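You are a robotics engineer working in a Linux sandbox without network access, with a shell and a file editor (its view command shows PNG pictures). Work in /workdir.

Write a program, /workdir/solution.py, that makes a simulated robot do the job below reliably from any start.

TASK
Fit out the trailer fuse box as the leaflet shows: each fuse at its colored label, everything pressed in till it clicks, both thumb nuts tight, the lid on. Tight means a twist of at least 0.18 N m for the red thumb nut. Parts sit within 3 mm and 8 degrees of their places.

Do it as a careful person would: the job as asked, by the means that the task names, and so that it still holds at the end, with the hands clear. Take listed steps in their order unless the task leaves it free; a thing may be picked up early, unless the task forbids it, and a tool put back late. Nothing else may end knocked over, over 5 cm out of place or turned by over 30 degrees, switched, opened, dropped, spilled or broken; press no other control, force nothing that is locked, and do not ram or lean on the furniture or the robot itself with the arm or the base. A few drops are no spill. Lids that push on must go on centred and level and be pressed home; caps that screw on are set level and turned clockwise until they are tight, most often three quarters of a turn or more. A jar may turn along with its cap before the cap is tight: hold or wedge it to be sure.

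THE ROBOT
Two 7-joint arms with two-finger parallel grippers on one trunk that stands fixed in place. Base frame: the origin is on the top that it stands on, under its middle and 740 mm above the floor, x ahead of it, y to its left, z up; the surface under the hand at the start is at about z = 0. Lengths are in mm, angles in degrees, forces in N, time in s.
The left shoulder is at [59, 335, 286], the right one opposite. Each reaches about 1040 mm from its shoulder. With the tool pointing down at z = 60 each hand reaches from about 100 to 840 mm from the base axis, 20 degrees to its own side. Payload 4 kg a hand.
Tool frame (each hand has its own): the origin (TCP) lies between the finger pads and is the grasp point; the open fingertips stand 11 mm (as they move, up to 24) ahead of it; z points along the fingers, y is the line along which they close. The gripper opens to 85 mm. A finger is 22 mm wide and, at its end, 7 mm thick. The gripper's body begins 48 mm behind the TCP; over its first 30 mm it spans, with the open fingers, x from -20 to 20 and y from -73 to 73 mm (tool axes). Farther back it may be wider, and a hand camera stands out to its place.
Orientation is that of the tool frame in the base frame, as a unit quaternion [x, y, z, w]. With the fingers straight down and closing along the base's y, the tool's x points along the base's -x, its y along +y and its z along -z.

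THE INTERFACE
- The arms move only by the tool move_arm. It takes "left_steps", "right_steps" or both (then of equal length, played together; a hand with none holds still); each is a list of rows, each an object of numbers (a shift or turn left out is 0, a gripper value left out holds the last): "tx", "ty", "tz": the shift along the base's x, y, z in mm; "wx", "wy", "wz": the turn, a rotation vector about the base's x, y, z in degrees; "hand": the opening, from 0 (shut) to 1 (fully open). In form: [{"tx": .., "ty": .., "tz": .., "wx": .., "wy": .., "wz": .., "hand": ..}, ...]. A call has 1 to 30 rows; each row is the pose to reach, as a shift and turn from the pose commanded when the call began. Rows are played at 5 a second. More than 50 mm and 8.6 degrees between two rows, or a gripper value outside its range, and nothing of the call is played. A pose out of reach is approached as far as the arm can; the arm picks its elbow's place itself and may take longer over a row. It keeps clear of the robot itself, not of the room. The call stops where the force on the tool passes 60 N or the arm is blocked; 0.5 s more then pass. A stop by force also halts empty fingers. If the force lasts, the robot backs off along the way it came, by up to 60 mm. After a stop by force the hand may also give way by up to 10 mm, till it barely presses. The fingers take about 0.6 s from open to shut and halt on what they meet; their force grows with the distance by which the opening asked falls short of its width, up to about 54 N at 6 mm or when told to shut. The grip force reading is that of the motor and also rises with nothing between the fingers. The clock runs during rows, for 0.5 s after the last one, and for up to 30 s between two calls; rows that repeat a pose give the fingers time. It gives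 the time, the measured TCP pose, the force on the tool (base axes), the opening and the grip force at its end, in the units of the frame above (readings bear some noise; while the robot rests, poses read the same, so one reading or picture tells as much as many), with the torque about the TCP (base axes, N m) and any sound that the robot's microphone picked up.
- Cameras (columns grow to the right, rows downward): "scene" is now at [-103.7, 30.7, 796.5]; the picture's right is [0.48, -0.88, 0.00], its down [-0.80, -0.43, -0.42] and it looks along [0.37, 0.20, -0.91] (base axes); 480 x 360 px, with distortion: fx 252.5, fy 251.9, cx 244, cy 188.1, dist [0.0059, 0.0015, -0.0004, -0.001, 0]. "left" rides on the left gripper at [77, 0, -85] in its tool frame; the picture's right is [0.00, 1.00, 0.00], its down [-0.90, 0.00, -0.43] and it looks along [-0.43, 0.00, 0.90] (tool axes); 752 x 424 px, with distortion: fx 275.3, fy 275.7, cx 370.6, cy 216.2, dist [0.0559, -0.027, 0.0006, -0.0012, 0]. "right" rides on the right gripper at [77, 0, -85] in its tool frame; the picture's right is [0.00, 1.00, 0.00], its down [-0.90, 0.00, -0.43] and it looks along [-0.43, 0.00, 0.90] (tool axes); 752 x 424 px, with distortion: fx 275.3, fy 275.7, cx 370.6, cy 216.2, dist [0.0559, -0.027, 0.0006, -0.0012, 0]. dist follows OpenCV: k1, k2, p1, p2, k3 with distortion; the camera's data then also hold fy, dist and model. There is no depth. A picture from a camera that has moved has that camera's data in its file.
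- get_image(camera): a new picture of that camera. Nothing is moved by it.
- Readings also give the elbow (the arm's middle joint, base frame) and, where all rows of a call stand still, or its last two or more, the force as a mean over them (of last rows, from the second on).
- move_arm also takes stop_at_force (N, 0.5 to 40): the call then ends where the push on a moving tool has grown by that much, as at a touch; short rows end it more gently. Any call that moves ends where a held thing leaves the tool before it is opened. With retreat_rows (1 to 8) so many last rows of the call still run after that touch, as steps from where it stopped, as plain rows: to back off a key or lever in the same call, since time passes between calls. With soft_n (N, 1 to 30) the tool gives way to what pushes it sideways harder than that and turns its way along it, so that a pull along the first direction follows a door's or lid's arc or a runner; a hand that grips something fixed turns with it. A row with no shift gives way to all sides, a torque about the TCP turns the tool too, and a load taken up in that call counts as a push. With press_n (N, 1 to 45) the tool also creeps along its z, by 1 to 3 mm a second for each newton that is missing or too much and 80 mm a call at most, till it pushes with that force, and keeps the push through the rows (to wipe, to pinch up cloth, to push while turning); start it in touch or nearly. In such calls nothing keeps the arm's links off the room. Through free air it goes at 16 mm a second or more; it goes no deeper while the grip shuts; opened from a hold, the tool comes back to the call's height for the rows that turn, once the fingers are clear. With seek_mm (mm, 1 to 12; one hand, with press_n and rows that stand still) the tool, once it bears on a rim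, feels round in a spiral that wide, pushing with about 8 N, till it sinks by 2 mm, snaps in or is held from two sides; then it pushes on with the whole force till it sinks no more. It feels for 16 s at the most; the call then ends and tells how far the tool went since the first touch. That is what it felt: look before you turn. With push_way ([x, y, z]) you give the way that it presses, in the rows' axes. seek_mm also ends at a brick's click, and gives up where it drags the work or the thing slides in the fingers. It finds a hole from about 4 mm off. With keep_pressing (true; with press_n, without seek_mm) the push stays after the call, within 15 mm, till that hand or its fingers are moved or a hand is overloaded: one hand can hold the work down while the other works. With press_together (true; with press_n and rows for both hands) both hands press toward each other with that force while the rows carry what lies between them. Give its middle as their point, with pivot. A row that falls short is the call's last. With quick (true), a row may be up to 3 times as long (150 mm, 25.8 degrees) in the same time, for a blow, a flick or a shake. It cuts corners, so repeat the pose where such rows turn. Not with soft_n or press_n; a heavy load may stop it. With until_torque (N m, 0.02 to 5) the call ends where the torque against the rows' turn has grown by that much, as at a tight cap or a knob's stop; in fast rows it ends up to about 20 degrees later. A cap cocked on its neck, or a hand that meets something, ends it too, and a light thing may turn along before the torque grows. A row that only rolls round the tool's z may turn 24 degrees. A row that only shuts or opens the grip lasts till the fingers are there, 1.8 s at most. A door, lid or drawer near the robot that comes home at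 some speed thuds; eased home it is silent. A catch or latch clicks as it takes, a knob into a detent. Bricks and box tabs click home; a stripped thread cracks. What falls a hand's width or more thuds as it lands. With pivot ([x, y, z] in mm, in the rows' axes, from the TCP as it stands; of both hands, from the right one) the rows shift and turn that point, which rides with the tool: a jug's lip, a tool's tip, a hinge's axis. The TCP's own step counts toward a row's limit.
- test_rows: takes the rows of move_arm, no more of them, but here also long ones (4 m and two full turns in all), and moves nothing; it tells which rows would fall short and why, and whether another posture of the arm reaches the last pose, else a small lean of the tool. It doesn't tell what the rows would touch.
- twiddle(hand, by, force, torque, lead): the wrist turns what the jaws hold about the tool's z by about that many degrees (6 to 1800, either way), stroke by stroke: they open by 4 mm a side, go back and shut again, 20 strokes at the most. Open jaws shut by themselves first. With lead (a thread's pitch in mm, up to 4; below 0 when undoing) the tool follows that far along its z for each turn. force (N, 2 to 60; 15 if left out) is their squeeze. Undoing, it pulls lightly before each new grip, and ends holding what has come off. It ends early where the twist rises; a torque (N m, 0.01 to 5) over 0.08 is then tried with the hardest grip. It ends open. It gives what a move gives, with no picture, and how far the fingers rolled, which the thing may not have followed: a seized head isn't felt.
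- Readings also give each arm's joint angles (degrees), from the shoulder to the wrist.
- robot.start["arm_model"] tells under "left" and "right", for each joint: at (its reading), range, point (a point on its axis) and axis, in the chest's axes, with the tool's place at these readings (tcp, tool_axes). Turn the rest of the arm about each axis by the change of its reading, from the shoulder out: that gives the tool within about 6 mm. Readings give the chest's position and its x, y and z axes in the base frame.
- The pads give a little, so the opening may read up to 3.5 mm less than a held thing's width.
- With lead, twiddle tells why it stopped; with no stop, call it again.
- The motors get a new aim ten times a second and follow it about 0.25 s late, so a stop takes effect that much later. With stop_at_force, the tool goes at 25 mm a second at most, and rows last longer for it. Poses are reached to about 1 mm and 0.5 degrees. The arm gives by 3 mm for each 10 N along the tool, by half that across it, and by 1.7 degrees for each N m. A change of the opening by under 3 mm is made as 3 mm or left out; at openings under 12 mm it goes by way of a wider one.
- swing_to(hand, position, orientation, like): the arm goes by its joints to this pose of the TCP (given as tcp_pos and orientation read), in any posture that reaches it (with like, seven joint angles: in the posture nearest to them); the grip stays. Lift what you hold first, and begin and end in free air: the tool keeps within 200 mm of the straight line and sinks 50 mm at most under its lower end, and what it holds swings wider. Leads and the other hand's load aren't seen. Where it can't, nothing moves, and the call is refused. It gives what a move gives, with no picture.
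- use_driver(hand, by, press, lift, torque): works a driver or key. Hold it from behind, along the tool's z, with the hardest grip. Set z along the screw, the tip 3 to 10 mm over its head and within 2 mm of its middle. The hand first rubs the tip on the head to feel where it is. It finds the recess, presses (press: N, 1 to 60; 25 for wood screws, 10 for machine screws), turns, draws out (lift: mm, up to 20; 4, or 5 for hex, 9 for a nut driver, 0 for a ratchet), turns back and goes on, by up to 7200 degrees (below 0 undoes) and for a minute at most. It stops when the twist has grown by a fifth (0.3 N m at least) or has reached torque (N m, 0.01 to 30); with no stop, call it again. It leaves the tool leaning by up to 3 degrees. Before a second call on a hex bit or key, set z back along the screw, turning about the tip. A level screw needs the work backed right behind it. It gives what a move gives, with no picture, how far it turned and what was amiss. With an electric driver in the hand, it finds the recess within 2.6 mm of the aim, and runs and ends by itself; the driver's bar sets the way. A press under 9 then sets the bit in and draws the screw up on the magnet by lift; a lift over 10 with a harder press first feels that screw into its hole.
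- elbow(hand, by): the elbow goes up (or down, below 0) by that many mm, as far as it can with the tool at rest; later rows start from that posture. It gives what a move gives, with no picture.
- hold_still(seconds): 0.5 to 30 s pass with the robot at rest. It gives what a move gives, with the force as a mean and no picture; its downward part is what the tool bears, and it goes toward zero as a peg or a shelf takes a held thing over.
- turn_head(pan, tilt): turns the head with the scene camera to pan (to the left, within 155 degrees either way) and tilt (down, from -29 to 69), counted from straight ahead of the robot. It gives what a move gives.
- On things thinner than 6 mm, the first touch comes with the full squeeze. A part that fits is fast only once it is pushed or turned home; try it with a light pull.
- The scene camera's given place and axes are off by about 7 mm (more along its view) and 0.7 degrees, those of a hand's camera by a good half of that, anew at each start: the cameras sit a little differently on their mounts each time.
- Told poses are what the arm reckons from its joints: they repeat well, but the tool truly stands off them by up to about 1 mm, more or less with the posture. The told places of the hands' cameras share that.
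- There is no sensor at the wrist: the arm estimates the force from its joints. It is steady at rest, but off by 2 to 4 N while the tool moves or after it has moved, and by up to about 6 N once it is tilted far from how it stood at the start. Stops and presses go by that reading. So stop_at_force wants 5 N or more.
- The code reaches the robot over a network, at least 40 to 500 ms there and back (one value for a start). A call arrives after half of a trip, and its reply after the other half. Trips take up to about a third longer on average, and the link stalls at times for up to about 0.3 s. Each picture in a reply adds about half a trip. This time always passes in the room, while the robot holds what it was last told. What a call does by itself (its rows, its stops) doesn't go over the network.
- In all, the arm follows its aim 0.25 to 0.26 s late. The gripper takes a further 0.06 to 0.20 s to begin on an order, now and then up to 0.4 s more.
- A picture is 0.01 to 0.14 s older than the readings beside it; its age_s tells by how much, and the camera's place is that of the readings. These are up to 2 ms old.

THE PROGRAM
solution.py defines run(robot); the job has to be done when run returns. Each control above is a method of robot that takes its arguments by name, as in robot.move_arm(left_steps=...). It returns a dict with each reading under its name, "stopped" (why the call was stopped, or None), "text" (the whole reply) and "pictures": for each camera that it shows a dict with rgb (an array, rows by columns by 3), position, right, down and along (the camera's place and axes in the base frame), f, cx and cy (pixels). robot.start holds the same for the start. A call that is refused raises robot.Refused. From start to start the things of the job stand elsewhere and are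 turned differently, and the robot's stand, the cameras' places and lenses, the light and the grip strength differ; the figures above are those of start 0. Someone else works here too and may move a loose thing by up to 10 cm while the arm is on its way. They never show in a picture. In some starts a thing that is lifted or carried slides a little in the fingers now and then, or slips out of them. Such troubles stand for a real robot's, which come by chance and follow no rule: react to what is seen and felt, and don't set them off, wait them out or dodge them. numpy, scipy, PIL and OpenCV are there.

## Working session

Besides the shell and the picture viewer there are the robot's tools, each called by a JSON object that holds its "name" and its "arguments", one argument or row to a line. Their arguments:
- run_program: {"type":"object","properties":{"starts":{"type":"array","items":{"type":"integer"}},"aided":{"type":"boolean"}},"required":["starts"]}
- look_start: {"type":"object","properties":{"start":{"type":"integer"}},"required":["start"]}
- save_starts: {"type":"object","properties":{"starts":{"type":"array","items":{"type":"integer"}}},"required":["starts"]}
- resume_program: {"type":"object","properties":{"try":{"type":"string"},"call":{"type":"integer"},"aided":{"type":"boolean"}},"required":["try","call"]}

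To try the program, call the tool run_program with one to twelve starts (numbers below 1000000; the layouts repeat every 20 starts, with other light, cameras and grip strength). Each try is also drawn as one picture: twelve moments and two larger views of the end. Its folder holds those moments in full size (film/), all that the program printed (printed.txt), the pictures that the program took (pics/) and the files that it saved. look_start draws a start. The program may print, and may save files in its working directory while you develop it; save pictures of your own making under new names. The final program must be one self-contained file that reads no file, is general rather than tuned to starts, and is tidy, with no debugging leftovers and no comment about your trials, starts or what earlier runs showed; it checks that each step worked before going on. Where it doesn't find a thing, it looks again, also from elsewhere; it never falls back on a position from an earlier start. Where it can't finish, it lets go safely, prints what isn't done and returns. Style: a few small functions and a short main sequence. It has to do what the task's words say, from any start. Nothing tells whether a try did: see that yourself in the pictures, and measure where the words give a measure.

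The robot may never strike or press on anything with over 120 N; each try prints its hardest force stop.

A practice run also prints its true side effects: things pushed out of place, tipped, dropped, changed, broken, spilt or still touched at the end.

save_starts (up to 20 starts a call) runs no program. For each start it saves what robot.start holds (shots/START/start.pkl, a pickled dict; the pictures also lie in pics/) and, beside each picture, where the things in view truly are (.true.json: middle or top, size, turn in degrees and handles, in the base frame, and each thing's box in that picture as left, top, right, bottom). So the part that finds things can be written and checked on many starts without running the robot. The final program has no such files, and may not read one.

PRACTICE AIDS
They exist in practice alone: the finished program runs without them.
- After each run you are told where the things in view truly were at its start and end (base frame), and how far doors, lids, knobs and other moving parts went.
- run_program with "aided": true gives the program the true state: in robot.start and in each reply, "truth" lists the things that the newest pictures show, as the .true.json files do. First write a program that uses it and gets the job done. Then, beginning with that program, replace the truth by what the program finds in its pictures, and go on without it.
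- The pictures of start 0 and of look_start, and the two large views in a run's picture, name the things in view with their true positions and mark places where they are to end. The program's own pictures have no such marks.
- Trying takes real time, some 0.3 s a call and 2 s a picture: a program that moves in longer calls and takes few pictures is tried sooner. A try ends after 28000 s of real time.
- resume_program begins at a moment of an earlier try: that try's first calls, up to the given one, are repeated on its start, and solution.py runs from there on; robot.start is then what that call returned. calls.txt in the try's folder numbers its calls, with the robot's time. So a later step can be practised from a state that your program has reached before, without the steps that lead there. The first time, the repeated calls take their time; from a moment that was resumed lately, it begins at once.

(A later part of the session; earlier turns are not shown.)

View /workdir/runs/002_start1/pics/000_scene.png

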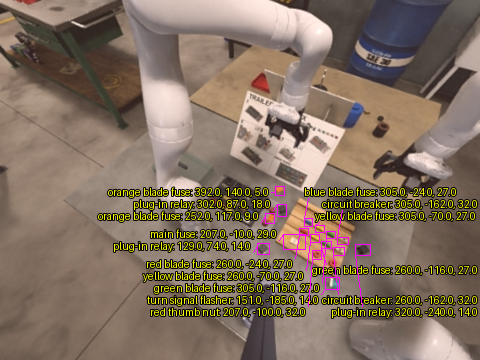

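View /workdir/shots/0/pics/000_scene.png

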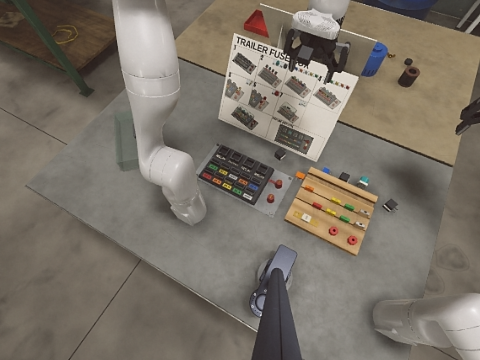

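```bash
cd /workdir; mkdir -p tmp; cat > tmp/m.py <<'E'
import json,cv2,numpy as np
for k in range(2):
    ims=[]
    for s in range(k*10,k*10+10):
        im=cv2.imread(f'shots/{s}/pics/000_scene.png')
        cv2.putText(im,str(s),(5,25),0,0.8,(0,255,255),2)
        ims.append(im)
    ims+= [np.zeros_like(ims[0])]*2
    cv2.imwrite(f'tmp/m{k}.png',np.vstack([np.hstack(ims[i*4:i*4+4]) for i in range(3)]))
for s in range(20):
    seen={}
    for c in ['scene','left','right']:
        for t in json.load(open(f'shots/{s}/pics/000_{c}.true.json'))['things']:
            seen[(t['name'],tuple(t['centre']))]=t
    print('== start',s)
    for k in sorted(seen):
        t=seen[k]
        if t['tilt']==0 and t['yaw']==-90 and s>1 and 'fuse' in t['name'] : continue
        print('  ',t['name'],t['centre'],t['size'],t['yaw'],t['tilt'],t['foot_top_z'],{a:b for a,b in t.items() if a not in('name','centre','size','yaw','tilt','foot_top_z','box')})
E
python3 tmp/m.py
```

```text
== start 0
   blue blade fuse [410.0, -9.0, 5.0] [29.0, 9.0, 33.0] 178.0 90 [0.0, 9.0] {}
   circuit breaker [260.0, -162.0, 32.0] [29.0, 9.0, 43.0] -90.0 0 [10.0, 53.0] {}
   circuit breaker [305.0, -162.0, 32.0] [29.0, 9.0, 43.0] -90.0 0 [10.0, 53.0] {}
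   green blade fuse [260.0, -116.0, 27.0] [29.0, 9.0, 33.0] -90.0 0 [10.0, 43.0] {}
   green blade fuse [305.0, -116.0, 27.0] [29.0, 9.0, 33.0] -90.0 0 [10.0, 43.0] {}
   main fuse [207.0, -10.0, 29.0] [22.0, 82.0, 13.0] 0.0 0 [22.0, 35.0] {}
   orange blade fuse [305.0, 22.0, 27.0] [29.0, 9.0, 33.0] -90.0 0 [10.0, 43.0] {}
   orange blade fuse [347.0, 69.0, 5.0] [29.0, 9.0, 33.0] 92.0 90 [0.0, 9.0] {}
   plug-in relay [385.0, -240.0, 14.0] [28.0, 31.0, 39.0] -127.0 90 [0.0, 28.0] {}
   plug-in relay [398.0, 166.0, 14.0] [28.0, 31.0, 39.0] -31.0 90 [0.0, 28.0] {}
   plug-in relay [417.0, -69.0, 14.0] [28.0, 31.0, 39.0] -15.0 90 [0.0, 28.0] {}
   red blade fuse [260.0, -24.0, 27.0] [29.0, 9.0, 33.0] -90.0 0 [10.0, 43.0] {}
   red thumb nut [207.0, -100.0, 32.0] [27.0, 27.0, 19.0] -90.0 0 [22.0, 41.0] {}
   turn signal flasher [423.0, -130.0, 14.0] [28.0, 31.0, 43.0] -4.0 91 [0.0, 28.0] {}
   yellow blade fuse [260.0, -70.0, 27.0] [29.0, 9.0, 33.0] -90.0 0 [10.0, 43.0] {}
   yellow blade fuse [305.0, -70.0, 27.0] [29.0, 9.0, 33.0] -90.0 0 [10.0, 43.0] {}
== start 1
   blue blade fuse [305.0, -24.0, 27.0] [29.0, 9.0, 33.0] -90.0 0 [10.0, 43.0] {}
   circuit breaker [260.0, -162.0, 32.0] [29.0, 9.0, 43.0] -90.0 0 [10.0, 53.0] {}
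   circuit breaker [305.0, -162.0, 32.0] [29.0, 9.0, 43.0] -90.0 0 [10.0, 53.0] {}
   green blade fuse [260.0, -116.0, 27.0] [29.0, 9.0, 33.0] -90.0 0 [10.0, 43.0] {}
   green blade fuse [305.0, -116.0, 27.0] [29.0, 9.0, 33.0] -90.0 0 [10.0, 43.0] {}
   main fuse [207.0, -10.0, 29.0] [22.0, 82.0, 13.0] 0.0 0 [22.0, 35.0] {}
   orange blade fuse [252.0, 117.0, 9.0] [29.0, 9.0, 33.0] 0.0 90 [4.0, 13.0] {}
   orange blade fuse [392.0, 140.0, 5.0] [29.0, 9.0, 33.0] 152.0 90 [0.0, 9.0] {}
   plug-in relay [129.0, 74.0, 14.0] [28.0, 31.0, 39.0] -33.0 90 [0.0, 28.0] {}
   plug-in relay [302.0, 87.0, 18.0] [28.0, 31.0, 39.0] 87.0 90 [4.0, 32.0] {}
   plug-in relay [320.0, -240.0, 14.0] [28.0, 31.0, 39.0] 127.0 90 [0.0, 28.0] {}
   red blade fuse [260.0, -24.0, 27.0] [29.0, 9.0, 33.0] -90.0 0 [10.0, 43.0] {}
   red thumb nut [207.0, -100.0, 32.0] [27.0, 27.0, 19.0] -90.0 0 [22.0, 41.0] {}
   turn signal flasher [151.0, -185.0, 14.0] [28.0, 31.0, 43.0] -76.0 91 [0.0, 28.0] {}
   yellow blade fuse [260.0, -70.0, 27.0] [29.0, 9.0, 33.0] -90.0 0 [10.0, 43.0] {}
   yellow blade fuse [305.0, -70.0, 27.0] [29.0, 9.0, 33.0] -90.0 0 [10.0, 43.0] {}
== start 2
   blue blade fuse [614.0, -24.0, 5.0] [29.0, 9.0, 33.0] 122.0 90 [0.0, 9.0] {}
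   circuit breaker [360.0, -162.0, 32.0] [29.0, 9.0, 43.0] -90.0 0 [10.0, 53.0] {}
   circuit breaker [405.0, -162.0, 32.0] [29.0, 9.0, 43.0] -90.0 0 [10.0, 53.0] {}
   main fuse [307.0, -10.0, 29.0] [22.0, 82.0, 13.0] 0.0 0 [22.0, 35.0] {}
   orange blade fuse [485.0, 188.0, 5.0] [29.0, 9.0, 33.0] -98.0 90 [0.0, 9.0] {}
   plug-in relay [340.0, -222.0, 14.0] [28.0, 31.0, 39.0] -52.0 90 [0.0, 28.0] {}
   plug-in relay [356.0, 97.0, 18.0] [28.0, 31.0, 39.0] 88.0 90 [4.0, 32.0] {}
   plug-in relay [543.0, 3.0, 14.0] [28.0, 31.0, 39.0] 127.0 90 [0.0, 28.0] {}
   red thumb nut [307.0, -100.0, 32.0] [27.0, 27.0, 19.0] -90.0 0 [22.0, 41.0] {}
   turn signal flasher [251.0, -86.0, 14.0] [28.0, 31.0, 43.0] -69.0 91 [0.0, 28.0] {}
== start 3
   blue blade fuse [462.0, -45.0, 20.0] [29.0, 9.0, 33.0] 90.0 47 [5.0, 34.0] {}
   circuit breaker [360.0, -162.0, 32.0] [29.0, 9.0, 43.0] -90.0 0 [10.0, 53.0] {}
   circuit breaker [405.0, -162.0, 32.0] [29.0, 9.0, 43.0] -90.0 0 [10.0, 53.0] {}
   green blade fuse [640.0, -43.0, 5.0] [29.0, 9.0, 33.0] 15.0 90 [0.0, 9.0] {}
   main fuse [307.0, -10.0, 29.0] [22.0, 82.0, 13.0] 0.0 0 [22.0, 35.0] {}
   orange blade fuse [389.0, 77.0, 7.0] [29.0, 9.0, 33.0] 43.0 96 [0.0, 15.0] {}
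   orange blade fuse [487.0, 141.0, 5.0] [29.0, 9.0, 33.0] 67.0 90 [0.0, 9.0] {}
   plug-in relay [254.0, -66.0, 14.0] [28.0, 31.0, 39.0] 66.0 90 [0.0, 28.0] {}
   plug-in relay [303.0, 89.0, 18.0] [28.0, 31.0, 39.0] -93.0 90 [4.0, 32.0] {}
   plug-in relay [397.0, -243.0, 14.0] [28.0, 31.0, 39.0] -29.0 90 [0.0, 28.0] {}
   red thumb nut [307.0, -100.0, 32.0] [27.0, 27.0, 19.0] -90.0 0 [22.0, 41.0] {}
   turn signal flasher [214.0, 47.0, 14.0] [28.0, 31.0, 43.0] 115.0 91 [0.0, 28.0] {}
== start 4
   blue blade fuse [303.0, -39.0, 27.0] [29.0, 9.0, 33.0] -92.0 0 [10.0, 43.0] {}
   circuit breaker [253.0, -175.0, 32.0] [29.0, 9.0, 43.0] -92.0 0 [10.0, 53.0] {}
   circuit breaker [298.0, -177.0, 32.0] [29.0, 9.0, 43.0] -92.0 0 [10.0, 53.0] {}
   green blade fuse [255.0, -129.0, 27.0] [29.0, 9.0, 33.0] -92.0 0 [10.0, 43.0] {}
   green blade fuse [299.0, -131.0, 27.0] [29.0, 9.0, 33.0] -92.0 0 [10.0, 43.0] {}
   main fuse [206.0, -21.0, 29.0] [22.0, 82.0, 13.0] -2.0 0 [22.0, 35.0] {}
   orange blade fuse [250.0, 87.0, 9.0] [29.0, 9.0, 33.0] -58.0 97 [0.0, 18.0] {}
   orange blade fuse [260.0, 9.0, 27.0] [29.0, 9.0, 33.0] -92.0 0 [10.0, 43.0] {}
   plug-in relay [118.0, 51.0, 14.0] [28.0, 31.0, 39.0] 119.0 90 [0.0, 28.0] {}
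   plug-in relay [126.0, 101.0, 14.0] [28.0, 31.0, 39.0] 75.0 90 [0.0, 28.0] {}
   plug-in relay [437.0, -171.0, 14.0] [28.0, 31.0, 39.0] 174.0 90 [0.0, 28.0] {}
   red blade fuse [258.0, -37.0, 27.0] [29.0, 9.0, 33.0] -92.0 0 [10.0, 43.0] {}
   red thumb nut [202.0, -111.0, 32.0] [27.0, 27.0, 19.0] -92.0 0 [22.0, 41.0] {}
   turn signal flasher [338.0, 69.0, 14.0] [28.0, 31.0, 43.0] 180.0 91 [0.0, 28.0] {}
   yellow blade fuse [256.0, -83.0, 27.0] [29.0, 9.0, 33.0] -92.0 0 [10.0, 43.0] {}
   yellow blade fuse [301.0, -85.0, 27.0] [29.0, 9.0, 33.0] -92.0 0 [10.0, 43.0] {}
== start 5
   blue blade fuse [463.0, -27.0, 21.0] [29.0, 9.0, 33.0] 97.0 48 [5.0, 37.0] {}
   circuit breaker [360.0, -212.0, 32.0] [29.0, 9.0, 43.0] -90.0 0 [10.0, 53.0] {}
   circuit breaker [405.0, -212.0, 32.0] [29.0, 9.0, 43.0] -90.0 0 [10.0, 53.0] {}
   green blade fuse [610.0, -138.0, 5.0] [29.0, 9.0, 33.0] 154.0 90 [0.0, 9.0] {}
   main fuse [307.0, -60.0, 29.0] [22.0, 82.0, 13.0] 0.0 0 [22.0, 35.0] {}
   orange blade fuse [364.0, 92.0, 12.0] [29.0, 9.0, 33.0] -74.0 101 [4.0, 19.0] {}
   orange blade fuse [434.0, 45.0, 9.0] [29.0, 9.0, 33.0] -163.0 90 [4.0, 13.0] {}
   plug-in relay [443.0, -276.0, 14.0] [28.0, 31.0, 39.0] 22.0 90 [0.0, 28.0] {}
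   plug-in relay [444.0, 126.0, 17.0] [28.0, 31.0, 39.0] 0.0 95 [0.0, 34.0] {}
   plug-in relay [467.0, 215.0, 14.0] [28.0, 31.0, 39.0] -61.0 90 [0.0, 28.0] {}
   red thumb nut [307.0, -150.0, 32.0] [27.0, 27.0, 19.0] -90.0 0 [22.0, 41.0] {}
   turn signal flasher [237.0, -155.0, 14.0] [28.0, 31.0, 43.0] 62.0 91 [0.0, 28.0] {}
== start 6
   blue blade fuse [582.0, 21.0, 5.0] [29.0, 9.0, 33.0] -52.0 90 [0.0, 9.0] {}
   circuit breaker [360.0, -162.0, 32.0] [29.0, 9.0, 43.0] -90.0 0 [10.0, 53.0] {}
   circuit breaker [405.0, -162.0, 32.0] [29.0, 9.0, 43.0] -90.0 0 [10.0, 53.0] {}
   main fuse [307.0, -10.0, 29.0] [22.0, 82.0, 13.0] 0.0 0 [22.0, 35.0] {}
   orange blade fuse [367.0, 70.0, 5.0] [29.0, 9.0, 33.0] -2.0 77 [-3.0, 13.0] {}
   orange blade fuse [489.0, 82.0, 5.0] [29.0, 9.0, 33.0] -26.0 90 [0.0, 9.0] {}
   plug-in relay [240.0, 71.0, 14.0] [28.0, 31.0, 39.0] 56.0 90 [0.0, 28.0] {}
   plug-in relay [382.0, -242.0, 14.0] [28.0, 31.0, 39.0] 89.0 90 [0.0, 28.0] {}
   plug-in relay [469.0, 265.0, 14.0] [28.0, 31.0, 39.0] -177.0 90 [0.0, 28.0] {}
   red thumb nut [307.0, -100.0, 32.0] [27.0, 27.0, 19.0] -90.0 0 [22.0, 41.0] {}
   turn signal flasher [549.0, -62.0, 14.0] [28.0, 31.0, 43.0] 145.0 91 [0.0, 28.0] {}
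== start 7
   circuit breaker [360.0, -162.0, 32.0] [29.0, 9.0, 43.0] -90.0 0 [10.0, 53.0] {}
   circuit breaker [405.0, -162.0, 32.0] [29.0, 9.0, 43.0] -90.0 0 [10.0, 53.0] {}
   main fuse [307.0, -10.0, 29.0] [22.0, 82.0, 13.0] 0.0 0 [22.0, 35.0] {}
   orange blade fuse [392.0, 78.0, 7.0] [29.0, 9.0, 33.0] -93.0 89 [0.0, 15.0] {}
   orange blade fuse [488.0, 80.0, 5.0] [29.0, 9.0, 33.0] -107.0 90 [0.0, 9.0] {}
   plug-in relay [247.0, -82.0, 14.0] [28.0, 31.0, 39.0] 6.0 90 [0.0, 28.0] {}
   plug-in relay [311.0, -216.0, 14.0] [28.0, 31.0, 39.0] 13.0 90 [0.0, 28.0] {}
   plug-in relay [351.0, 140.0, 18.0] [28.0, 31.0, 39.0] -51.0 90 [4.0, 32.0] {}
   red thumb nut [307.0, -100.0, 32.0] [27.0, 27.0, 19.0] -90.0 0 [22.0, 41.0] {}
   turn signal flasher [541.0, -92.0, 14.0] [28.0, 31.0, 43.0] -12.0 91 [0.0, 28.0] {}
== start 8
   blue blade fuse [523.0, -358.0, 5.0] [29.0, 9.0, 33.0] 132.0 90 [0.0, 9.0] {}
   circuit breaker [307.0, -524.0, 32.0] [29.0, 9.0, 43.0] -73.0 0 [10.0, 53.0] {}
   circuit breaker [350.0, -511.0, 32.0] [29.0, 9.0, 43.0] -73.0 0 [10.0, 53.0] {}
   green blade fuse [293.0, -480.0, 27.0] [29.0, 9.0, 33.0] -73.0 0 [10.0, 43.0] {}
   green blade fuse [337.0, -467.0, 27.0] [29.0, 9.0, 33.0] -73.0 0 [10.0, 43.0] {}
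   main fuse [212.0, -395.0, 29.0] [22.0, 82.0, 13.0] 17.0 0 [22.0, 35.0] {}
   orange blade fuse [341.0, -235.0, 5.0] [29.0, 9.0, 33.0] 88.0 90 [0.0, 9.0] {}
   orange blade fuse [500.0, -225.0, 5.0] [29.0, 9.0, 33.0] 64.0 90 [0.0, 9.0] {}
   plug-in relay [448.0, -448.0, 14.0] [28.0, 31.0, 39.0] -148.0 90 [0.0, 28.0] {}
   plug-in relay [452.0, -82.0, 14.0] [28.0, 31.0, 39.0] -153.0 90 [0.0, 28.0] {}
   plug-in relay [468.0, -217.0, 14.0] [28.0, 31.0, 39.0] -34.0 90 [0.0, 28.0] {}
   red blade fuse [267.0, -392.0, 27.0] [29.0, 9.0, 33.0] -73.0 0 [10.0, 43.0] {}
   red thumb nut [238.0, -481.0, 32.0] [27.0, 27.0, 19.0] -73.0 0 [22.0, 41.0] {}
   turn signal flasher [422.0, -571.0, 15.0] [28.0, 31.0, 43.0] -117.0 98 [-6.0, 36.0] {}
   yellow blade fuse [280.0, -436.0, 27.0] [29.0, 9.0, 33.0] -73.0 0 [10.0, 43.0] {}
   yellow blade fuse [370.0, -393.0, 19.0] [29.0, 9.0, 33.0] -73.0 47 [5.0, 34.0] {}
== start 9
   blue blade fuse [538.0, -392.0, 5.0] [29.0, 9.0, 33.0] 174.0 90 [0.0, 9.0] {}
   circuit breaker [360.0, -562.0, 32.0] [29.0, 9.0, 43.0] -90.0 0 [10.0, 53.0] {}
   circuit breaker [405.0, -562.0, 32.0] [29.0, 9.0, 43.0] -90.0 0 [10.0, 53.0] {}
   green blade fuse [459.0, -492.0, 19.0] [29.0, 9.0, 33.0] 90.0 47 [5.0, 34.0] {}
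   main fuse [307.0, -410.0, 29.0] [22.0, 82.0, 13.0] 0.0 0 [22.0, 35.0] {}
   orange blade fuse [410.0, -328.0, 6.0] [29.0, 9.0, 33.0] -144.0 82 [-2.0, 14.0] {}
   plug-in relay [230.0, -157.0, 14.0] [28.0, 31.0, 39.0] -109.0 90 [0.0, 28.0] {}
   plug-in relay [246.0, -598.0, 14.0] [28.0, 31.0, 39.0] 146.0 90 [0.0, 28.0] {}
   plug-in relay [317.0, -658.0, 14.0] [28.0, 31.0, 39.0] -139.0 90 [0.0, 28.0] {}
   red thumb nut [307.0, -500.0, 32.0] [27.0, 27.0, 19.0] -90.0 0 [22.0, 41.0] {}
   turn signal flasher [212.0, -432.0, 14.0] [28.0, 31.0, 43.0] 7.0 91 [0.0, 28.0] {}
== start 10
   circuit breaker [369.0, -241.0, 32.0] [29.0, 9.0, 43.0] -90.0 0 [10.0, 53.0] {}
   circuit breaker [414.0, -241.0, 32.0] [29.0, 9.0, 43.0] -90.0 0 [10.0, 53.0] {}
   main fuse [316.0, -89.0, 29.0] [22.0, 82.0, 13.0] 0.0 0 [22.0, 35.0] {}
   plug-in relay [176.0, -148.0, 14.0] [28.0, 31.0, 39.0] -111.0 90 [0.0, 28.0] {}
   plug-in relay [252.0, 20.0, 16.0] [28.0, 31.0, 39.0] -90.0 87 [-1.0, 33.0] {}
   plug-in relay [385.0, 68.0, 18.0] [28.0, 31.0, 39.0] 0.0 98 [0.0, 37.0] {}
   red thumb nut [316.0, -179.0, 32.0] [27.0, 27.0, 19.0] -90.0 0 [22.0, 41.0] {}
   turn signal flasher [166.0, -70.0, 14.0] [28.0, 31.0, 43.0] -151.0 91 [0.0, 28.0] {}
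   yellow blade fuse [470.0, -170.0, 19.0] [29.0, 9.0, 33.0] 90.0 47 [5.0, 34.0] {}
== start 11
   circuit breaker [360.0, -162.0, 32.0] [29.0, 9.0, 43.0] -90.0 0 [10.0, 53.0] {}
   circuit breaker [405.0, -162.0, 32.0] [29.0, 9.0, 43.0] -90.0 0 [10.0, 53.0] {}
   main fuse [307.0, -10.0, 29.0] [22.0, 82.0, 13.0] 0.0 0 [22.0, 35.0] {}
   orange blade fuse [396.0, 91.0, 9.0] [29.0, 9.0, 33.0] 89.0 90 [4.0, 13.0] {}
   plug-in relay [290.0, 145.0, 19.0] [28.0, 31.0, 39.0] 90.0 90 [1.0, 37.0] {}
   plug-in relay [452.0, 213.0, 14.0] [28.0, 31.0, 39.0] -156.0 90 [0.0, 28.0] {}
   plug-in relay [462.0, -219.0, 14.0] [28.0, 31.0, 39.0] -51.0 90 [0.0, 28.0] {}
   red thumb nut [307.0, -100.0, 32.0] [27.0, 27.0, 19.0] -90.0 0 [22.0, 41.0] {}
   turn signal flasher [339.0, -239.0, 14.0] [28.0, 31.0, 43.0] 173.0 91 [0.0, 28.0] {}
   yellow blade fuse [605.0, 2.0, 5.0] [29.0, 9.0, 33.0] 42.0 90 [0.0, 9.0] {}
== start 12
   blue blade fuse [377.0, -366.0, 27.0] [29.0, 9.0, 33.0] -78.0 0 [10.0, 43.0] {}
   circuit breaker [361.0, -510.0, 32.0] [29.0, 9.0, 43.0] -78.0 0 [10.0, 53.0] {}
   circuit breaker [405.0, -501.0, 32.0] [29.0, 9.0, 43.0] -78.0 0 [10.0, 53.0] {}
   green blade fuse [351.0, -465.0, 27.0] [29.0, 9.0, 33.0] -78.0 0 [10.0, 43.0] {}
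   green blade fuse [395.0, -456.0, 27.0] [29.0, 9.0, 33.0] -78.0 0 [10.0, 43.0] {}
   main fuse [278.0, -372.0, 29.0] [22.0, 82.0, 13.0] 12.0 0 [22.0, 35.0] {}
   orange blade fuse [323.0, -330.0, 27.0] [29.0, 9.0, 33.0] -78.0 0 [10.0, 43.0] {}
   orange blade fuse [460.0, -236.0, 5.0] [29.0, 9.0, 33.0] -58.0 90 [0.0, 9.0] {}
   plug-in relay [257.0, -530.0, 14.0] [28.0, 31.0, 39.0] -2.0 90 [0.0, 28.0] {}
   plug-in relay [334.0, -214.0, 18.0] [28.0, 31.0, 39.0] -93.0 90 [4.0, 32.0] {}
   plug-in relay [494.0, -110.0, 14.0] [28.0, 31.0, 39.0] -102.0 90 [0.0, 28.0] {}
   red blade fuse [333.0, -375.0, 27.0] [29.0, 9.0, 33.0] -78.0 0 [10.0, 43.0] {}
   red thumb nut [296.0, -460.0, 32.0] [27.0, 27.0, 19.0] -78.0 0 [22.0, 41.0] {}
   turn signal flasher [353.0, -577.0, 14.0] [28.0, 31.0, 43.0] -86.0 91 [0.0, 28.0] {}
   yellow blade fuse [342.0, -420.0, 27.0] [29.0, 9.0, 33.0] -78.0 0 [10.0, 43.0] {}
   yellow blade fuse [386.0, -411.0, 27.0] [29.0, 9.0, 33.0] -78.0 0 [10.0, 43.0] {}
== start 13
   blue blade fuse [465.0, -471.0, 5.0] [29.0, 9.0, 33.0] -95.0 90 [0.0, 9.0] {}
   circuit breaker [270.0, -602.0, 32.0] [29.0, 9.0, 43.0] -99.0 0 [10.0, 53.0] {}
   circuit breaker [314.0, -609.0, 32.0] [29.0, 9.0, 43.0] -99.0 0 [10.0, 53.0] {}
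   fuse box lid [380.0, 230.0, 39.0] [223.0, 155.0, 77.0] 157.0 0 [0.0, 77.0] {}
   green blade fuse [277.0, -556.0, 27.0] [29.0, 9.0, 33.0] -99.0 0 [10.0, 43.0] {}
   green blade fuse [526.0, -576.0, 5.0] [29.0, 9.0, 33.0] 174.0 90 [0.0, 9.0] {}
   main fuse [240.0, -443.0, 29.0] [22.0, 82.0, 13.0] -9.0 0 [22.0, 35.0] {}
   orange blade fuse [298.0, -420.0, 27.0] [29.0, 9.0, 33.0] -99.0 0 [10.0, 43.0] {}
   orange blade fuse [486.0, -202.0, 5.0] [29.0, 9.0, 33.0] -95.0 90 [0.0, 9.0] {}
   plug-in relay [364.0, -336.0, 14.0] [28.0, 31.0, 39.0] 114.0 90 [0.0, 28.0] {}
   plug-in relay [484.0, -258.0, 14.0] [28.0, 31.0, 39.0] -166.0 90 [0.0, 28.0] {}
   red blade fuse [291.0, -465.0, 27.0] [29.0, 9.0, 33.0] -99.0 0 [10.0, 43.0] {}
   red thumb nut [227.0, -532.0, 32.0] [27.0, 27.0, 19.0] -99.0 0 [22.0, 41.0] {}
   turn signal flasher [538.0, -481.0, 14.0] [28.0, 31.0, 43.0] -164.0 91 [0.0, 28.0] {}
   yellow blade fuse [284.0, -511.0, 27.0] [29.0, 9.0, 33.0] -99.0 0 [10.0, 43.0] {}
   yellow blade fuse [328.0, -518.0, 27.0] [29.0, 9.0, 33.0] -99.0 0 [10.0, 43.0] {}
== start 14
   circuit breaker [360.0, -162.0, 32.0] [29.0, 9.0, 43.0] -90.0 0 [10.0, 53.0] {}
   circuit breaker [405.0, -162.0, 32.0] [29.0, 9.0, 43.0] -90.0 0 [10.0, 53.0] {}
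   main fuse [307.0, -10.0, 29.0] [22.0, 82.0, 13.0] 0.0 0 [22.0, 35.0] {}
   orange blade fuse [305.0, 82.0, 8.0] [29.0, 9.0, 33.0] 43.0 97 [0.0, 16.0] {}
   orange blade fuse [558.0, -4.0, 5.0] [29.0, 9.0, 33.0] -105.0 90 [0.0, 9.0] {}
   plug-in relay [246.0, -47.0, 14.0] [28.0, 31.0, 39.0] -25.0 90 [0.0, 28.0] {}
   plug-in relay [316.0, -233.0, 14.0] [28.0, 31.0, 39.0] -73.0 90 [0.0, 28.0] {}
   plug-in relay [466.0, 138.0, 14.0] [28.0, 31.0, 39.0] -142.0 90 [0.0, 28.0] {}
   red thumb nut [307.0, -100.0, 32.0] [27.0, 27.0, 19.0] -90.0 0 [22.0, 41.0] {}
   turn signal flasher [227.0, -156.0, 14.0] [28.0, 31.0, 43.0] 11.0 91 [0.0, 28.0] {}
== start 15
   blue blade fuse [415.0, -13.0, 19.0] [29.0, 9.0, 33.0] -94.0 47 [5.0, 34.0] {}
   circuit breaker [303.0, -175.0, 32.0] [29.0, 9.0, 43.0] -93.0 0 [10.0, 53.0] {}
   circuit breaker [348.0, -178.0, 32.0] [29.0, 9.0, 43.0] -93.0 0 [10.0, 53.0] {}
   green blade fuse [306.0, -129.0, 27.0] [29.0, 9.0, 33.0] -93.0 0 [10.0, 43.0] {}
   green blade fuse [351.0, -132.0, 27.0] [29.0, 9.0, 33.0] -93.0 0 [10.0, 43.0] {}
   main fuse [260.0, -20.0, 29.0] [22.0, 82.0, 13.0] -3.0 0 [22.0, 35.0] {}
   orange blade fuse [331.0, 144.0, 16.0] [29.0, 9.0, 33.0] 61.0 90 [12.0, 21.0] {}
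   orange blade fuse [414.0, 87.0, 9.0] [29.0, 9.0, 33.0] -139.0 90 [4.0, 13.0] {}
   plug-in relay [389.0, -253.0, 14.0] [28.0, 31.0, 39.0] 73.0 90 [0.0, 28.0] {}
   plug-in relay [464.0, -70.0, 14.0] [28.0, 31.0, 39.0] 66.0 90 [0.0, 28.0] {}
   plug-in relay [502.0, 138.0, 14.0] [28.0, 31.0, 39.0] 3.0 90 [0.0, 28.0] {}
   red blade fuse [312.0, -37.0, 27.0] [29.0, 9.0, 33.0] -93.0 0 [10.0, 43.0] {}
   red thumb nut [254.0, -110.0, 32.0] [27.0, 27.0, 19.0] -93.0 0 [22.0, 41.0] {}
   turn signal flasher [423.0, 128.0, 18.0] [28.0, 31.0, 43.0] 116.0 91 [4.0, 32.0] {}
   yellow blade fuse [309.0, -83.0, 27.0] [29.0, 9.0, 33.0] -93.0 0 [10.0, 43.0] {}
   yellow blade fuse [354.0, -86.0, 27.0] [29.0, 9.0, 33.0] -93.0 0 [10.0, 43.0] {}
== start 16
   circuit breaker [360.0, -162.0, 32.0] [29.0, 9.0, 43.0] -90.0 0 [10.0, 53.0] {}
   circuit breaker [405.0, -162.0, 32.0] [29.0, 9.0, 43.0] -90.0 0 [10.0, 53.0] {}
   main fuse [307.0, -10.0, 29.0] [22.0, 82.0, 13.0] 0.0 0 [22.0, 35.0] {}
   orange blade fuse [413.0, 89.0, 9.0] [29.0, 9.0, 33.0] -144.0 90 [4.0, 13.0] {}
   plug-in relay [461.0, -107.0, 30.0] [28.0, 31.0, 39.0] 52.0 0 [10.0, 49.0] {}
   plug-in relay [466.0, 155.0, 14.0] [28.0, 31.0, 39.0] 61.0 90 [0.0, 28.0] {}
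   plug-in relay [542.0, -204.0, 14.0] [28.0, 31.0, 39.0] -39.0 90 [0.0, 28.0] {}
   red thumb nut [307.0, -100.0, 32.0] [27.0, 27.0, 19.0] -90.0 0 [22.0, 41.0] {}
   turn signal flasher [221.0, -178.0, 14.0] [28.0, 31.0, 43.0] -163.0 91 [0.0, 28.0] {}
   yellow blade fuse [597.0, -59.0, 5.0] [29.0, 9.0, 33.0] 60.0 90 [0.0, 9.0] {}
== start 17
   blue blade fuse [415.0, -33.0, 27.0] [29.0, 9.0, 33.0] -89.0 0 [10.0, 43.0] {}
   circuit breaker [372.0, -172.0, 32.0] [29.0, 9.0, 43.0] -89.0 0 [10.0, 53.0] {}
   circuit breaker [417.0, -171.0, 32.0] [29.0, 9.0, 43.0] -89.0 0 [10.0, 53.0] {}
   green blade fuse [371.0, -126.0, 27.0] [29.0, 9.0, 33.0] -89.0 0 [10.0, 43.0] {}
   green blade fuse [416.0, -125.0, 27.0] [29.0, 9.0, 33.0] -89.0 0 [10.0, 43.0] {}
   main fuse [317.0, -21.0, 29.0] [22.0, 82.0, 13.0] 1.0 0 [22.0, 35.0] {}
   orange blade fuse [370.0, 12.0, 27.0] [29.0, 9.0, 33.0] -89.0 0 [10.0, 43.0] {}
   orange blade fuse [412.0, 137.0, 9.0] [29.0, 9.0, 33.0] -66.0 90 [4.0, 13.0] {}
   plug-in relay [295.0, 133.0, 18.0] [28.0, 31.0, 39.0] 96.0 90 [4.0, 32.0] {}
   plug-in relay [366.0, 72.0, 15.0] [28.0, 31.0, 39.0] -112.0 92 [0.0, 29.0] {}
   plug-in relay [463.0, 129.0, 14.0] [28.0, 31.0, 39.0] -8.0 90 [0.0, 28.0] {}
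   red blade fuse [370.0, -34.0, 27.0] [29.0, 9.0, 33.0] -89.0 0 [10.0, 43.0] {}
   red thumb nut [318.0, -111.0, 32.0] [27.0, 27.0, 19.0] -89.0 0 [22.0, 41.0] {}
   turn signal flasher [294.0, -244.0, 14.0] [28.0, 31.0, 43.0] -68.0 91 [0.0, 28.0] {}
   yellow blade fuse [371.0, -80.0, 27.0] [29.0, 9.0, 33.0] -89.0 0 [10.0, 43.0] {}
   yellow blade fuse [472.0, -66.0, 19.0] [29.0, 9.0, 33.0] -89.0 47 [5.0, 34.0] {}
== start 18
   circuit breaker [260.0, -162.0, 32.0] [29.0, 9.0, 43.0] -90.0 0 [10.0, 53.0] {}
   circuit breaker [305.0, -162.0, 32.0] [29.0, 9.0, 43.0] -90.0 0 [10.0, 53.0] {}
   main fuse [207.0, -10.0, 29.0] [22.0, 82.0, 13.0] 0.0 0 [22.0, 35.0] {}
   orange blade fuse [252.0, 85.0, 9.0] [29.0, 9.0, 33.0] -133.0 90 [4.0, 13.0] {}
   orange blade fuse [380.0, 117.0, 5.0] [29.0, 9.0, 33.0] -101.0 90 [0.0, 9.0] {}
   plug-in relay [128.0, 175.0, 14.0] [28.0, 31.0, 39.0] -8.0 90 [0.0, 28.0] {}
   plug-in relay [152.0, -123.0, 14.0] [28.0, 31.0, 39.0] -113.0 90 [0.0, 28.0] {}
   plug-in relay [357.0, 242.0, 14.0] [28.0, 31.0, 39.0] -128.0 90 [0.0, 28.0] {}
   red thumb nut [207.0, -100.0, 32.0] [27.0, 27.0, 19.0] -90.0 0 [22.0, 41.0] {}
   turn signal flasher [429.0, -117.0, 14.0] [28.0, 31.0, 43.0] 10.0 91 [0.0, 28.0] {}
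== start 19
   blue blade fuse [199.0, -91.0, 27.0] [29.0, 9.0, 33.0] -135.0 0 [10.0, 43.0] {}
   circuit breaker [69.0, -157.0, 32.0] [29.0, 9.0, 43.0] -135.0 0 [10.0, 53.0] {}
   circuit breaker [101.0, -189.0, 32.0] [29.0, 9.0, 43.0] -135.0 0 [10.0, 53.0] {}
   green blade fuse [102.0, -124.0, 27.0] [29.0, 9.0, 33.0] -135.0 0 [10.0, 43.0] {}
   green blade fuse [246.0, -231.0, 5.0] [29.0, 9.0, 33.0] 121.0 90 [0.0, 9.0] {}
   main fuse [139.0, -12.0, 29.0] [22.0, 82.0, 13.0] -45.0 0 [22.0, 35.0] {}
   orange blade fuse [255.0, -10.0, 7.0] [29.0, 9.0, 33.0] 69.0 87 [-1.0, 14.0] {}
   orange blade fuse [397.0, 3.0, 5.0] [29.0, 9.0, 33.0] -33.0 90 [0.0, 9.0] {}
   plug-in relay [-8.0, -175.0, 14.0] [28.0, 31.0, 39.0] 32.0 90 [0.0, 28.0] {}
   plug-in relay [95.0, 53.0, 14.0] [28.0, 31.0, 39.0] 58.0 90 [0.0, 28.0] {}
   plug-in relay [193.0, 145.0, 14.0] [28.0, 31.0, 39.0] -43.0 90 [0.0, 28.0] {}
   red blade fuse [167.0, -59.0, 27.0] [29.0, 9.0, 33.0] -135.0 0 [10.0, 43.0] {}
   red thumb nut [76.0, -76.0, 32.0] [27.0, 27.0, 19.0] -135.0 0 [22.0, 41.0] {}
   turn signal flasher [37.0, -217.0, 14.0] [28.0, 31.0, 43.0] -102.0 91 [0.0, 28.0] {}
   yellow blade fuse [134.0, -92.0, 27.0] [29.0, 9.0, 33.0] -135.0 0 [10.0, 43.0] {}
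   yellow blade fuse [166.0, -124.0, 27.0] [29.0, 9.0, 33.0] -135.0 0 [10.0, 43.0] {}
```

View /workdir/tmp/m0.png

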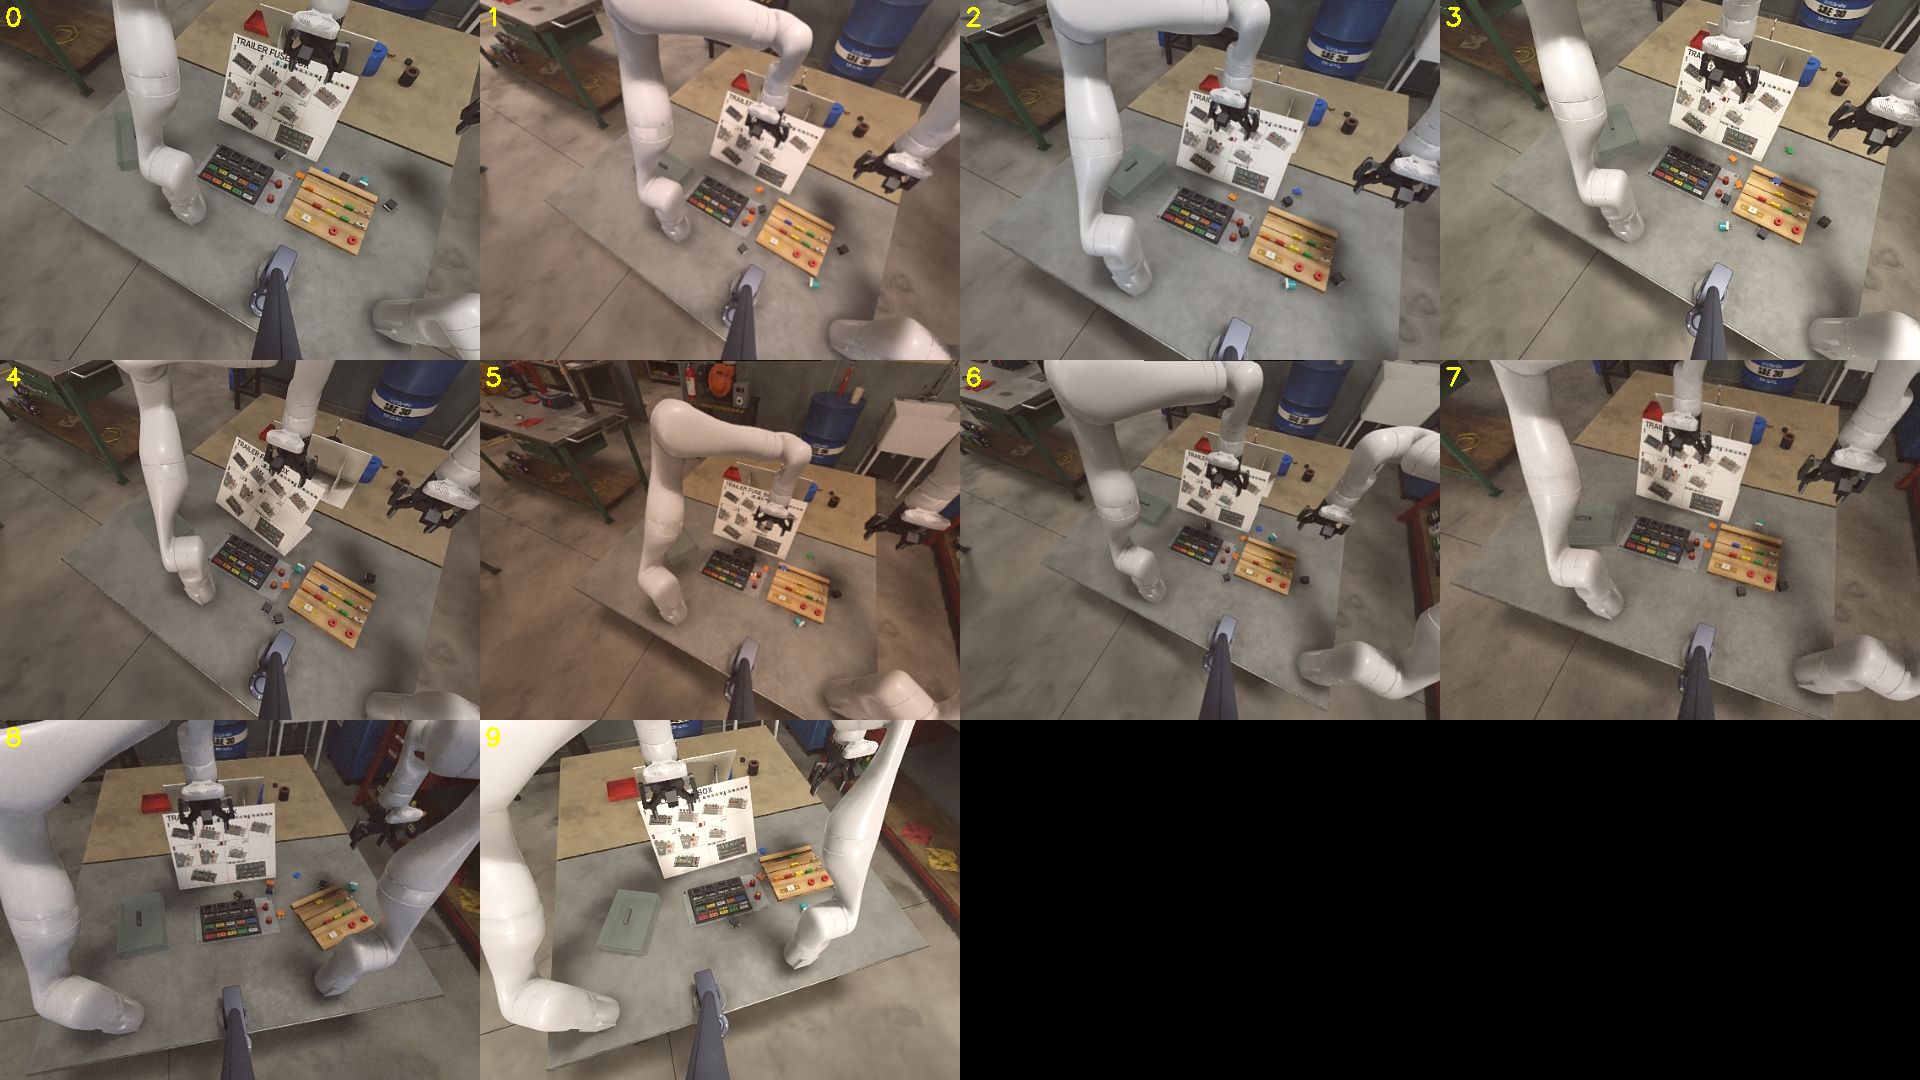

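View /workdir/tmp/m1.png

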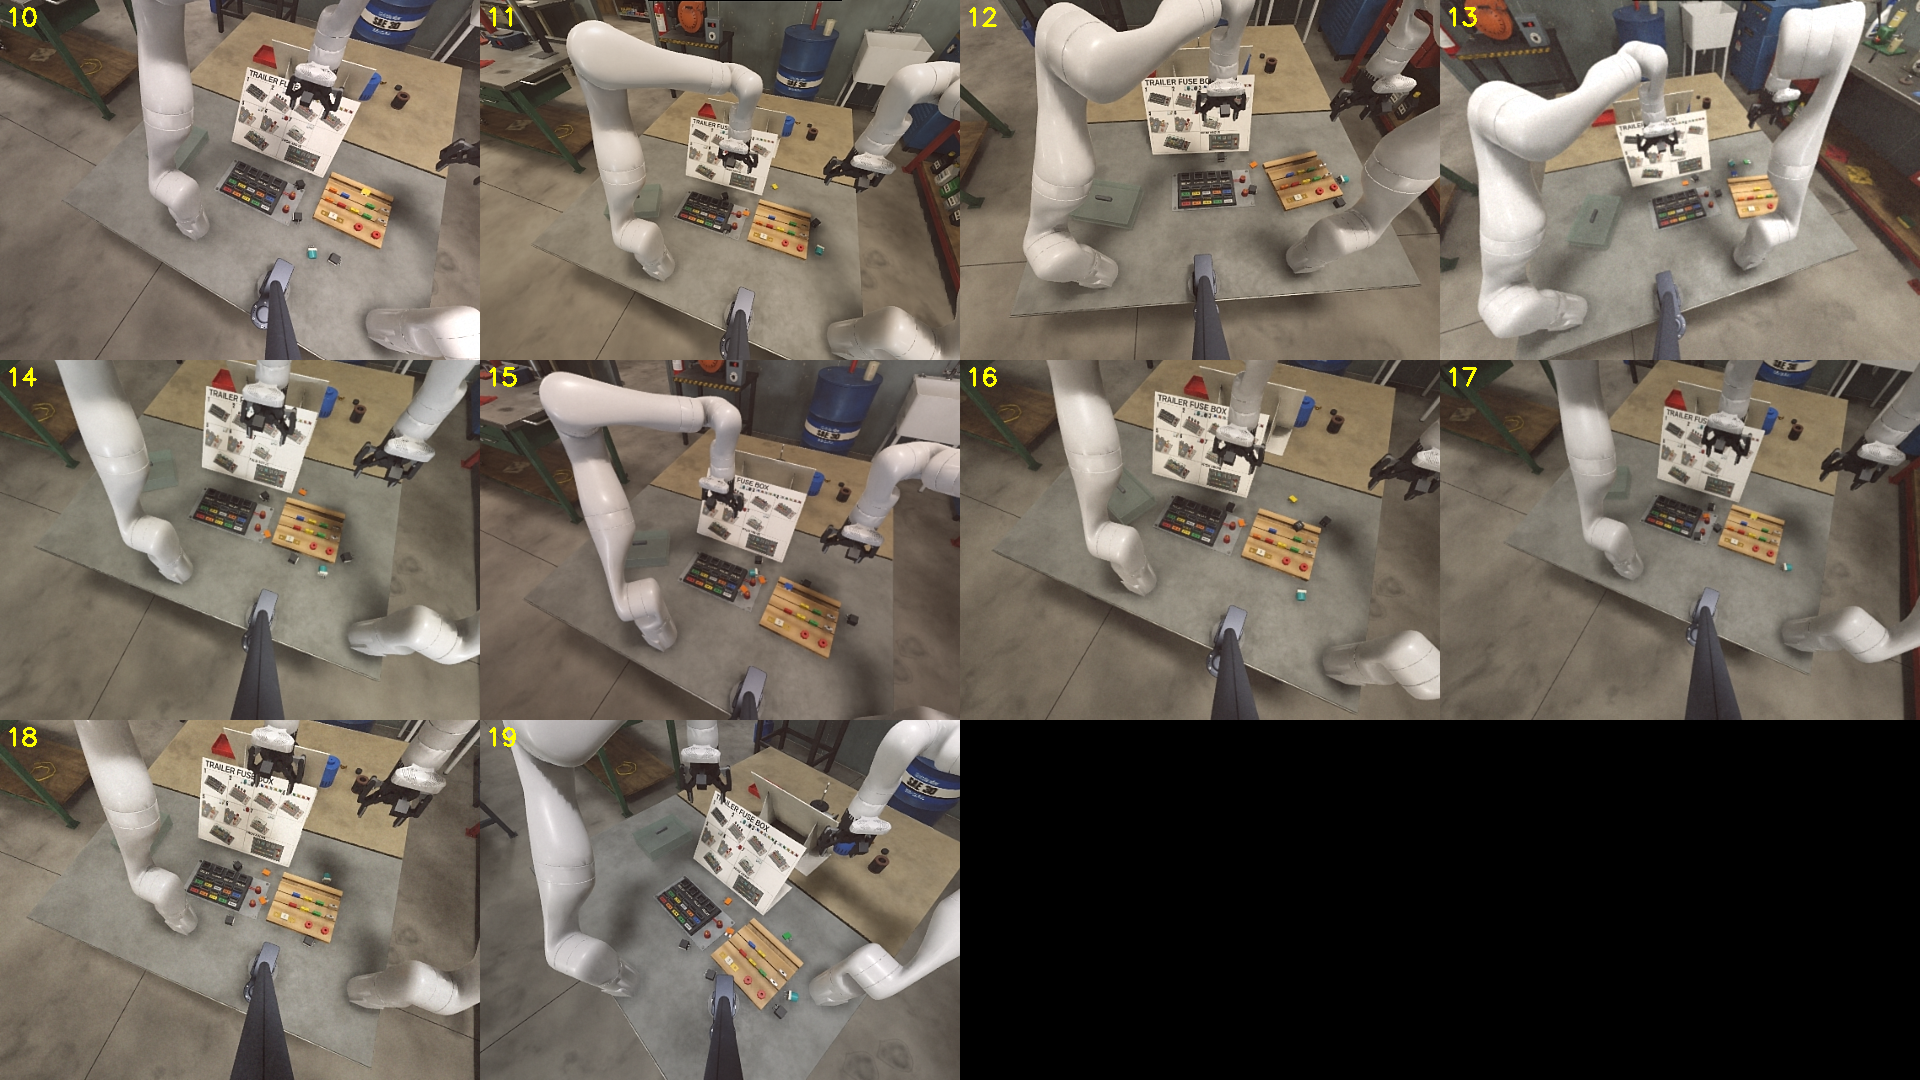

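```bash
cd /workdir; cat > base.py <<'E'
import numpy as np, cv2, pickle
from scipy.spatial.transform import Rotation as Rot
DOWN = Rot.from_quat([0,1,0,0]).as_matrix()
def rz(a): return Rot.from_euler('z',a,degrees=True).as_matrix()
def ry(a): return Rot.from_euler('y',a,degrees=True).as_matrix()
def rx(a): return Rot.from_euler('x',a,degrees=True).as_matrix()
class A:
    def __init__(s,robot):
        s.r=robot; s.last=robot.start; s.n=0
        s.cmd={h:s.pose(h) for h in('left','right')}
    def pose(s,h):
        return np.array(s.last[h+'_tcp_pos'],float), Rot.from_quat(s.last[h+'_orientation']).as_matrix()
    def go(s,h,p,R=None,hand=None,step=45,**kw):
        p0,R0=s.cmd[h]; p=np.array(p,float); R=R0 if R is None else R
        w=Rot.from_matrix(R@R0.T).as_rotvec(degrees=True)
        n=int(max(1,np.ceil(np.linalg.norm(p-p0)/step),np.ceil(np.linalg.norm(w)/8.3)))
        done=0
        while done<n:
            m=min(30,n-done); rows=[]
            for i in range(1,m+1):
                d=(p-p0)*i/n; ww=w*i/n
                row=dict(tx=d[0],ty=d[1],tz=d[2],wx=ww[0],wy=ww[1],wz=ww[2])
                if hand is not None: row['hand']=hand
                rows.append({k:float(v) for k,v in row.items()})
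            s.last=s.r.move_arm(**{h+'_steps':rows},**kw); done+=m
            if s.last['stopped']: break
        s.cmd[h]=(p,R)
        pp,RR=s.pose(h)
        if s.last['stopped'] or np.linalg.norm(pp-p)>3:
            print('STOP',s.last['stopped'],p,pp); s.cmd[h]=(pp,RR)
        return s.last
    def pic(s,h,name):
        r=s.r.get_image(camera=h); pic=r['pictures'][h]
        pickle.dump(r,open(name+'.pkl','wb'))
        cv2.imwrite(name+'.png',pic['rgb'][::-1,::-1,::-1] if h!='scene' else pic['rgb'][:,:,::-1])
        return r
    def look(s,h,target,dist,yaw=0,pitch=25.5,hand=None):
        R=rz(yaw)@ry(pitch)@DOWN
        along=R@np.array([-0.43,0,0.903]); cam=np.array(target,float)-along*dist
        s.go(h,cam-R@np.array([77,0,-85.]),R,hand=hand)
E
cat > explore.py <<'E'
def run(robot):
    a=A(robot)
    r=a.go('right',[420,-350,320])
    print(r['text']); print(r.keys())
    a.go('left',[330,200,330])
    a.look('left',[500,220,170],230,0,-35); r=a.pic('left','leaf0'); print(r['text'])
    a.look('left',[510,300,200],170,0,-35); a.pic('left','leaf1')
    a.look('left',[510,150,200],170,0,-35); a.pic('left','leaf2')
    a.look('left',[470,300,100],170,0,-25); a.pic('left','leaf3')
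    a.look('left',[470,150,100],170,0,-25); a.pic('left','leaf4')
    a.look('left',[280,220,20],260); a.pic('left','box0')
    a.look('left',[280,280,20],160); a.pic('left','box1')
    a.look('left',[280,180,20],160); a.pic('left','box2')
    a.look('left',[280,220,20],180,0,0); a.pic('left','box3')
    a.look('left',[300,-70,20],260); a.pic('left','rack0')
    a.look('left',[230,-50,20],160); a.pic('left','rack1')
    a.look('left',[330,-70,20],170); a.pic('left','rack2')
    a.look('left',[410,-70,20],150); a.pic('left','parts')
    a.go('left',[280,200,250],DOWN)
    a.look('left',[300,550,40],300); r=a.pic('left','lid'); print(r['truth'])
E
cat base.py explore.py > solution.py
```

```text
(no output)
```

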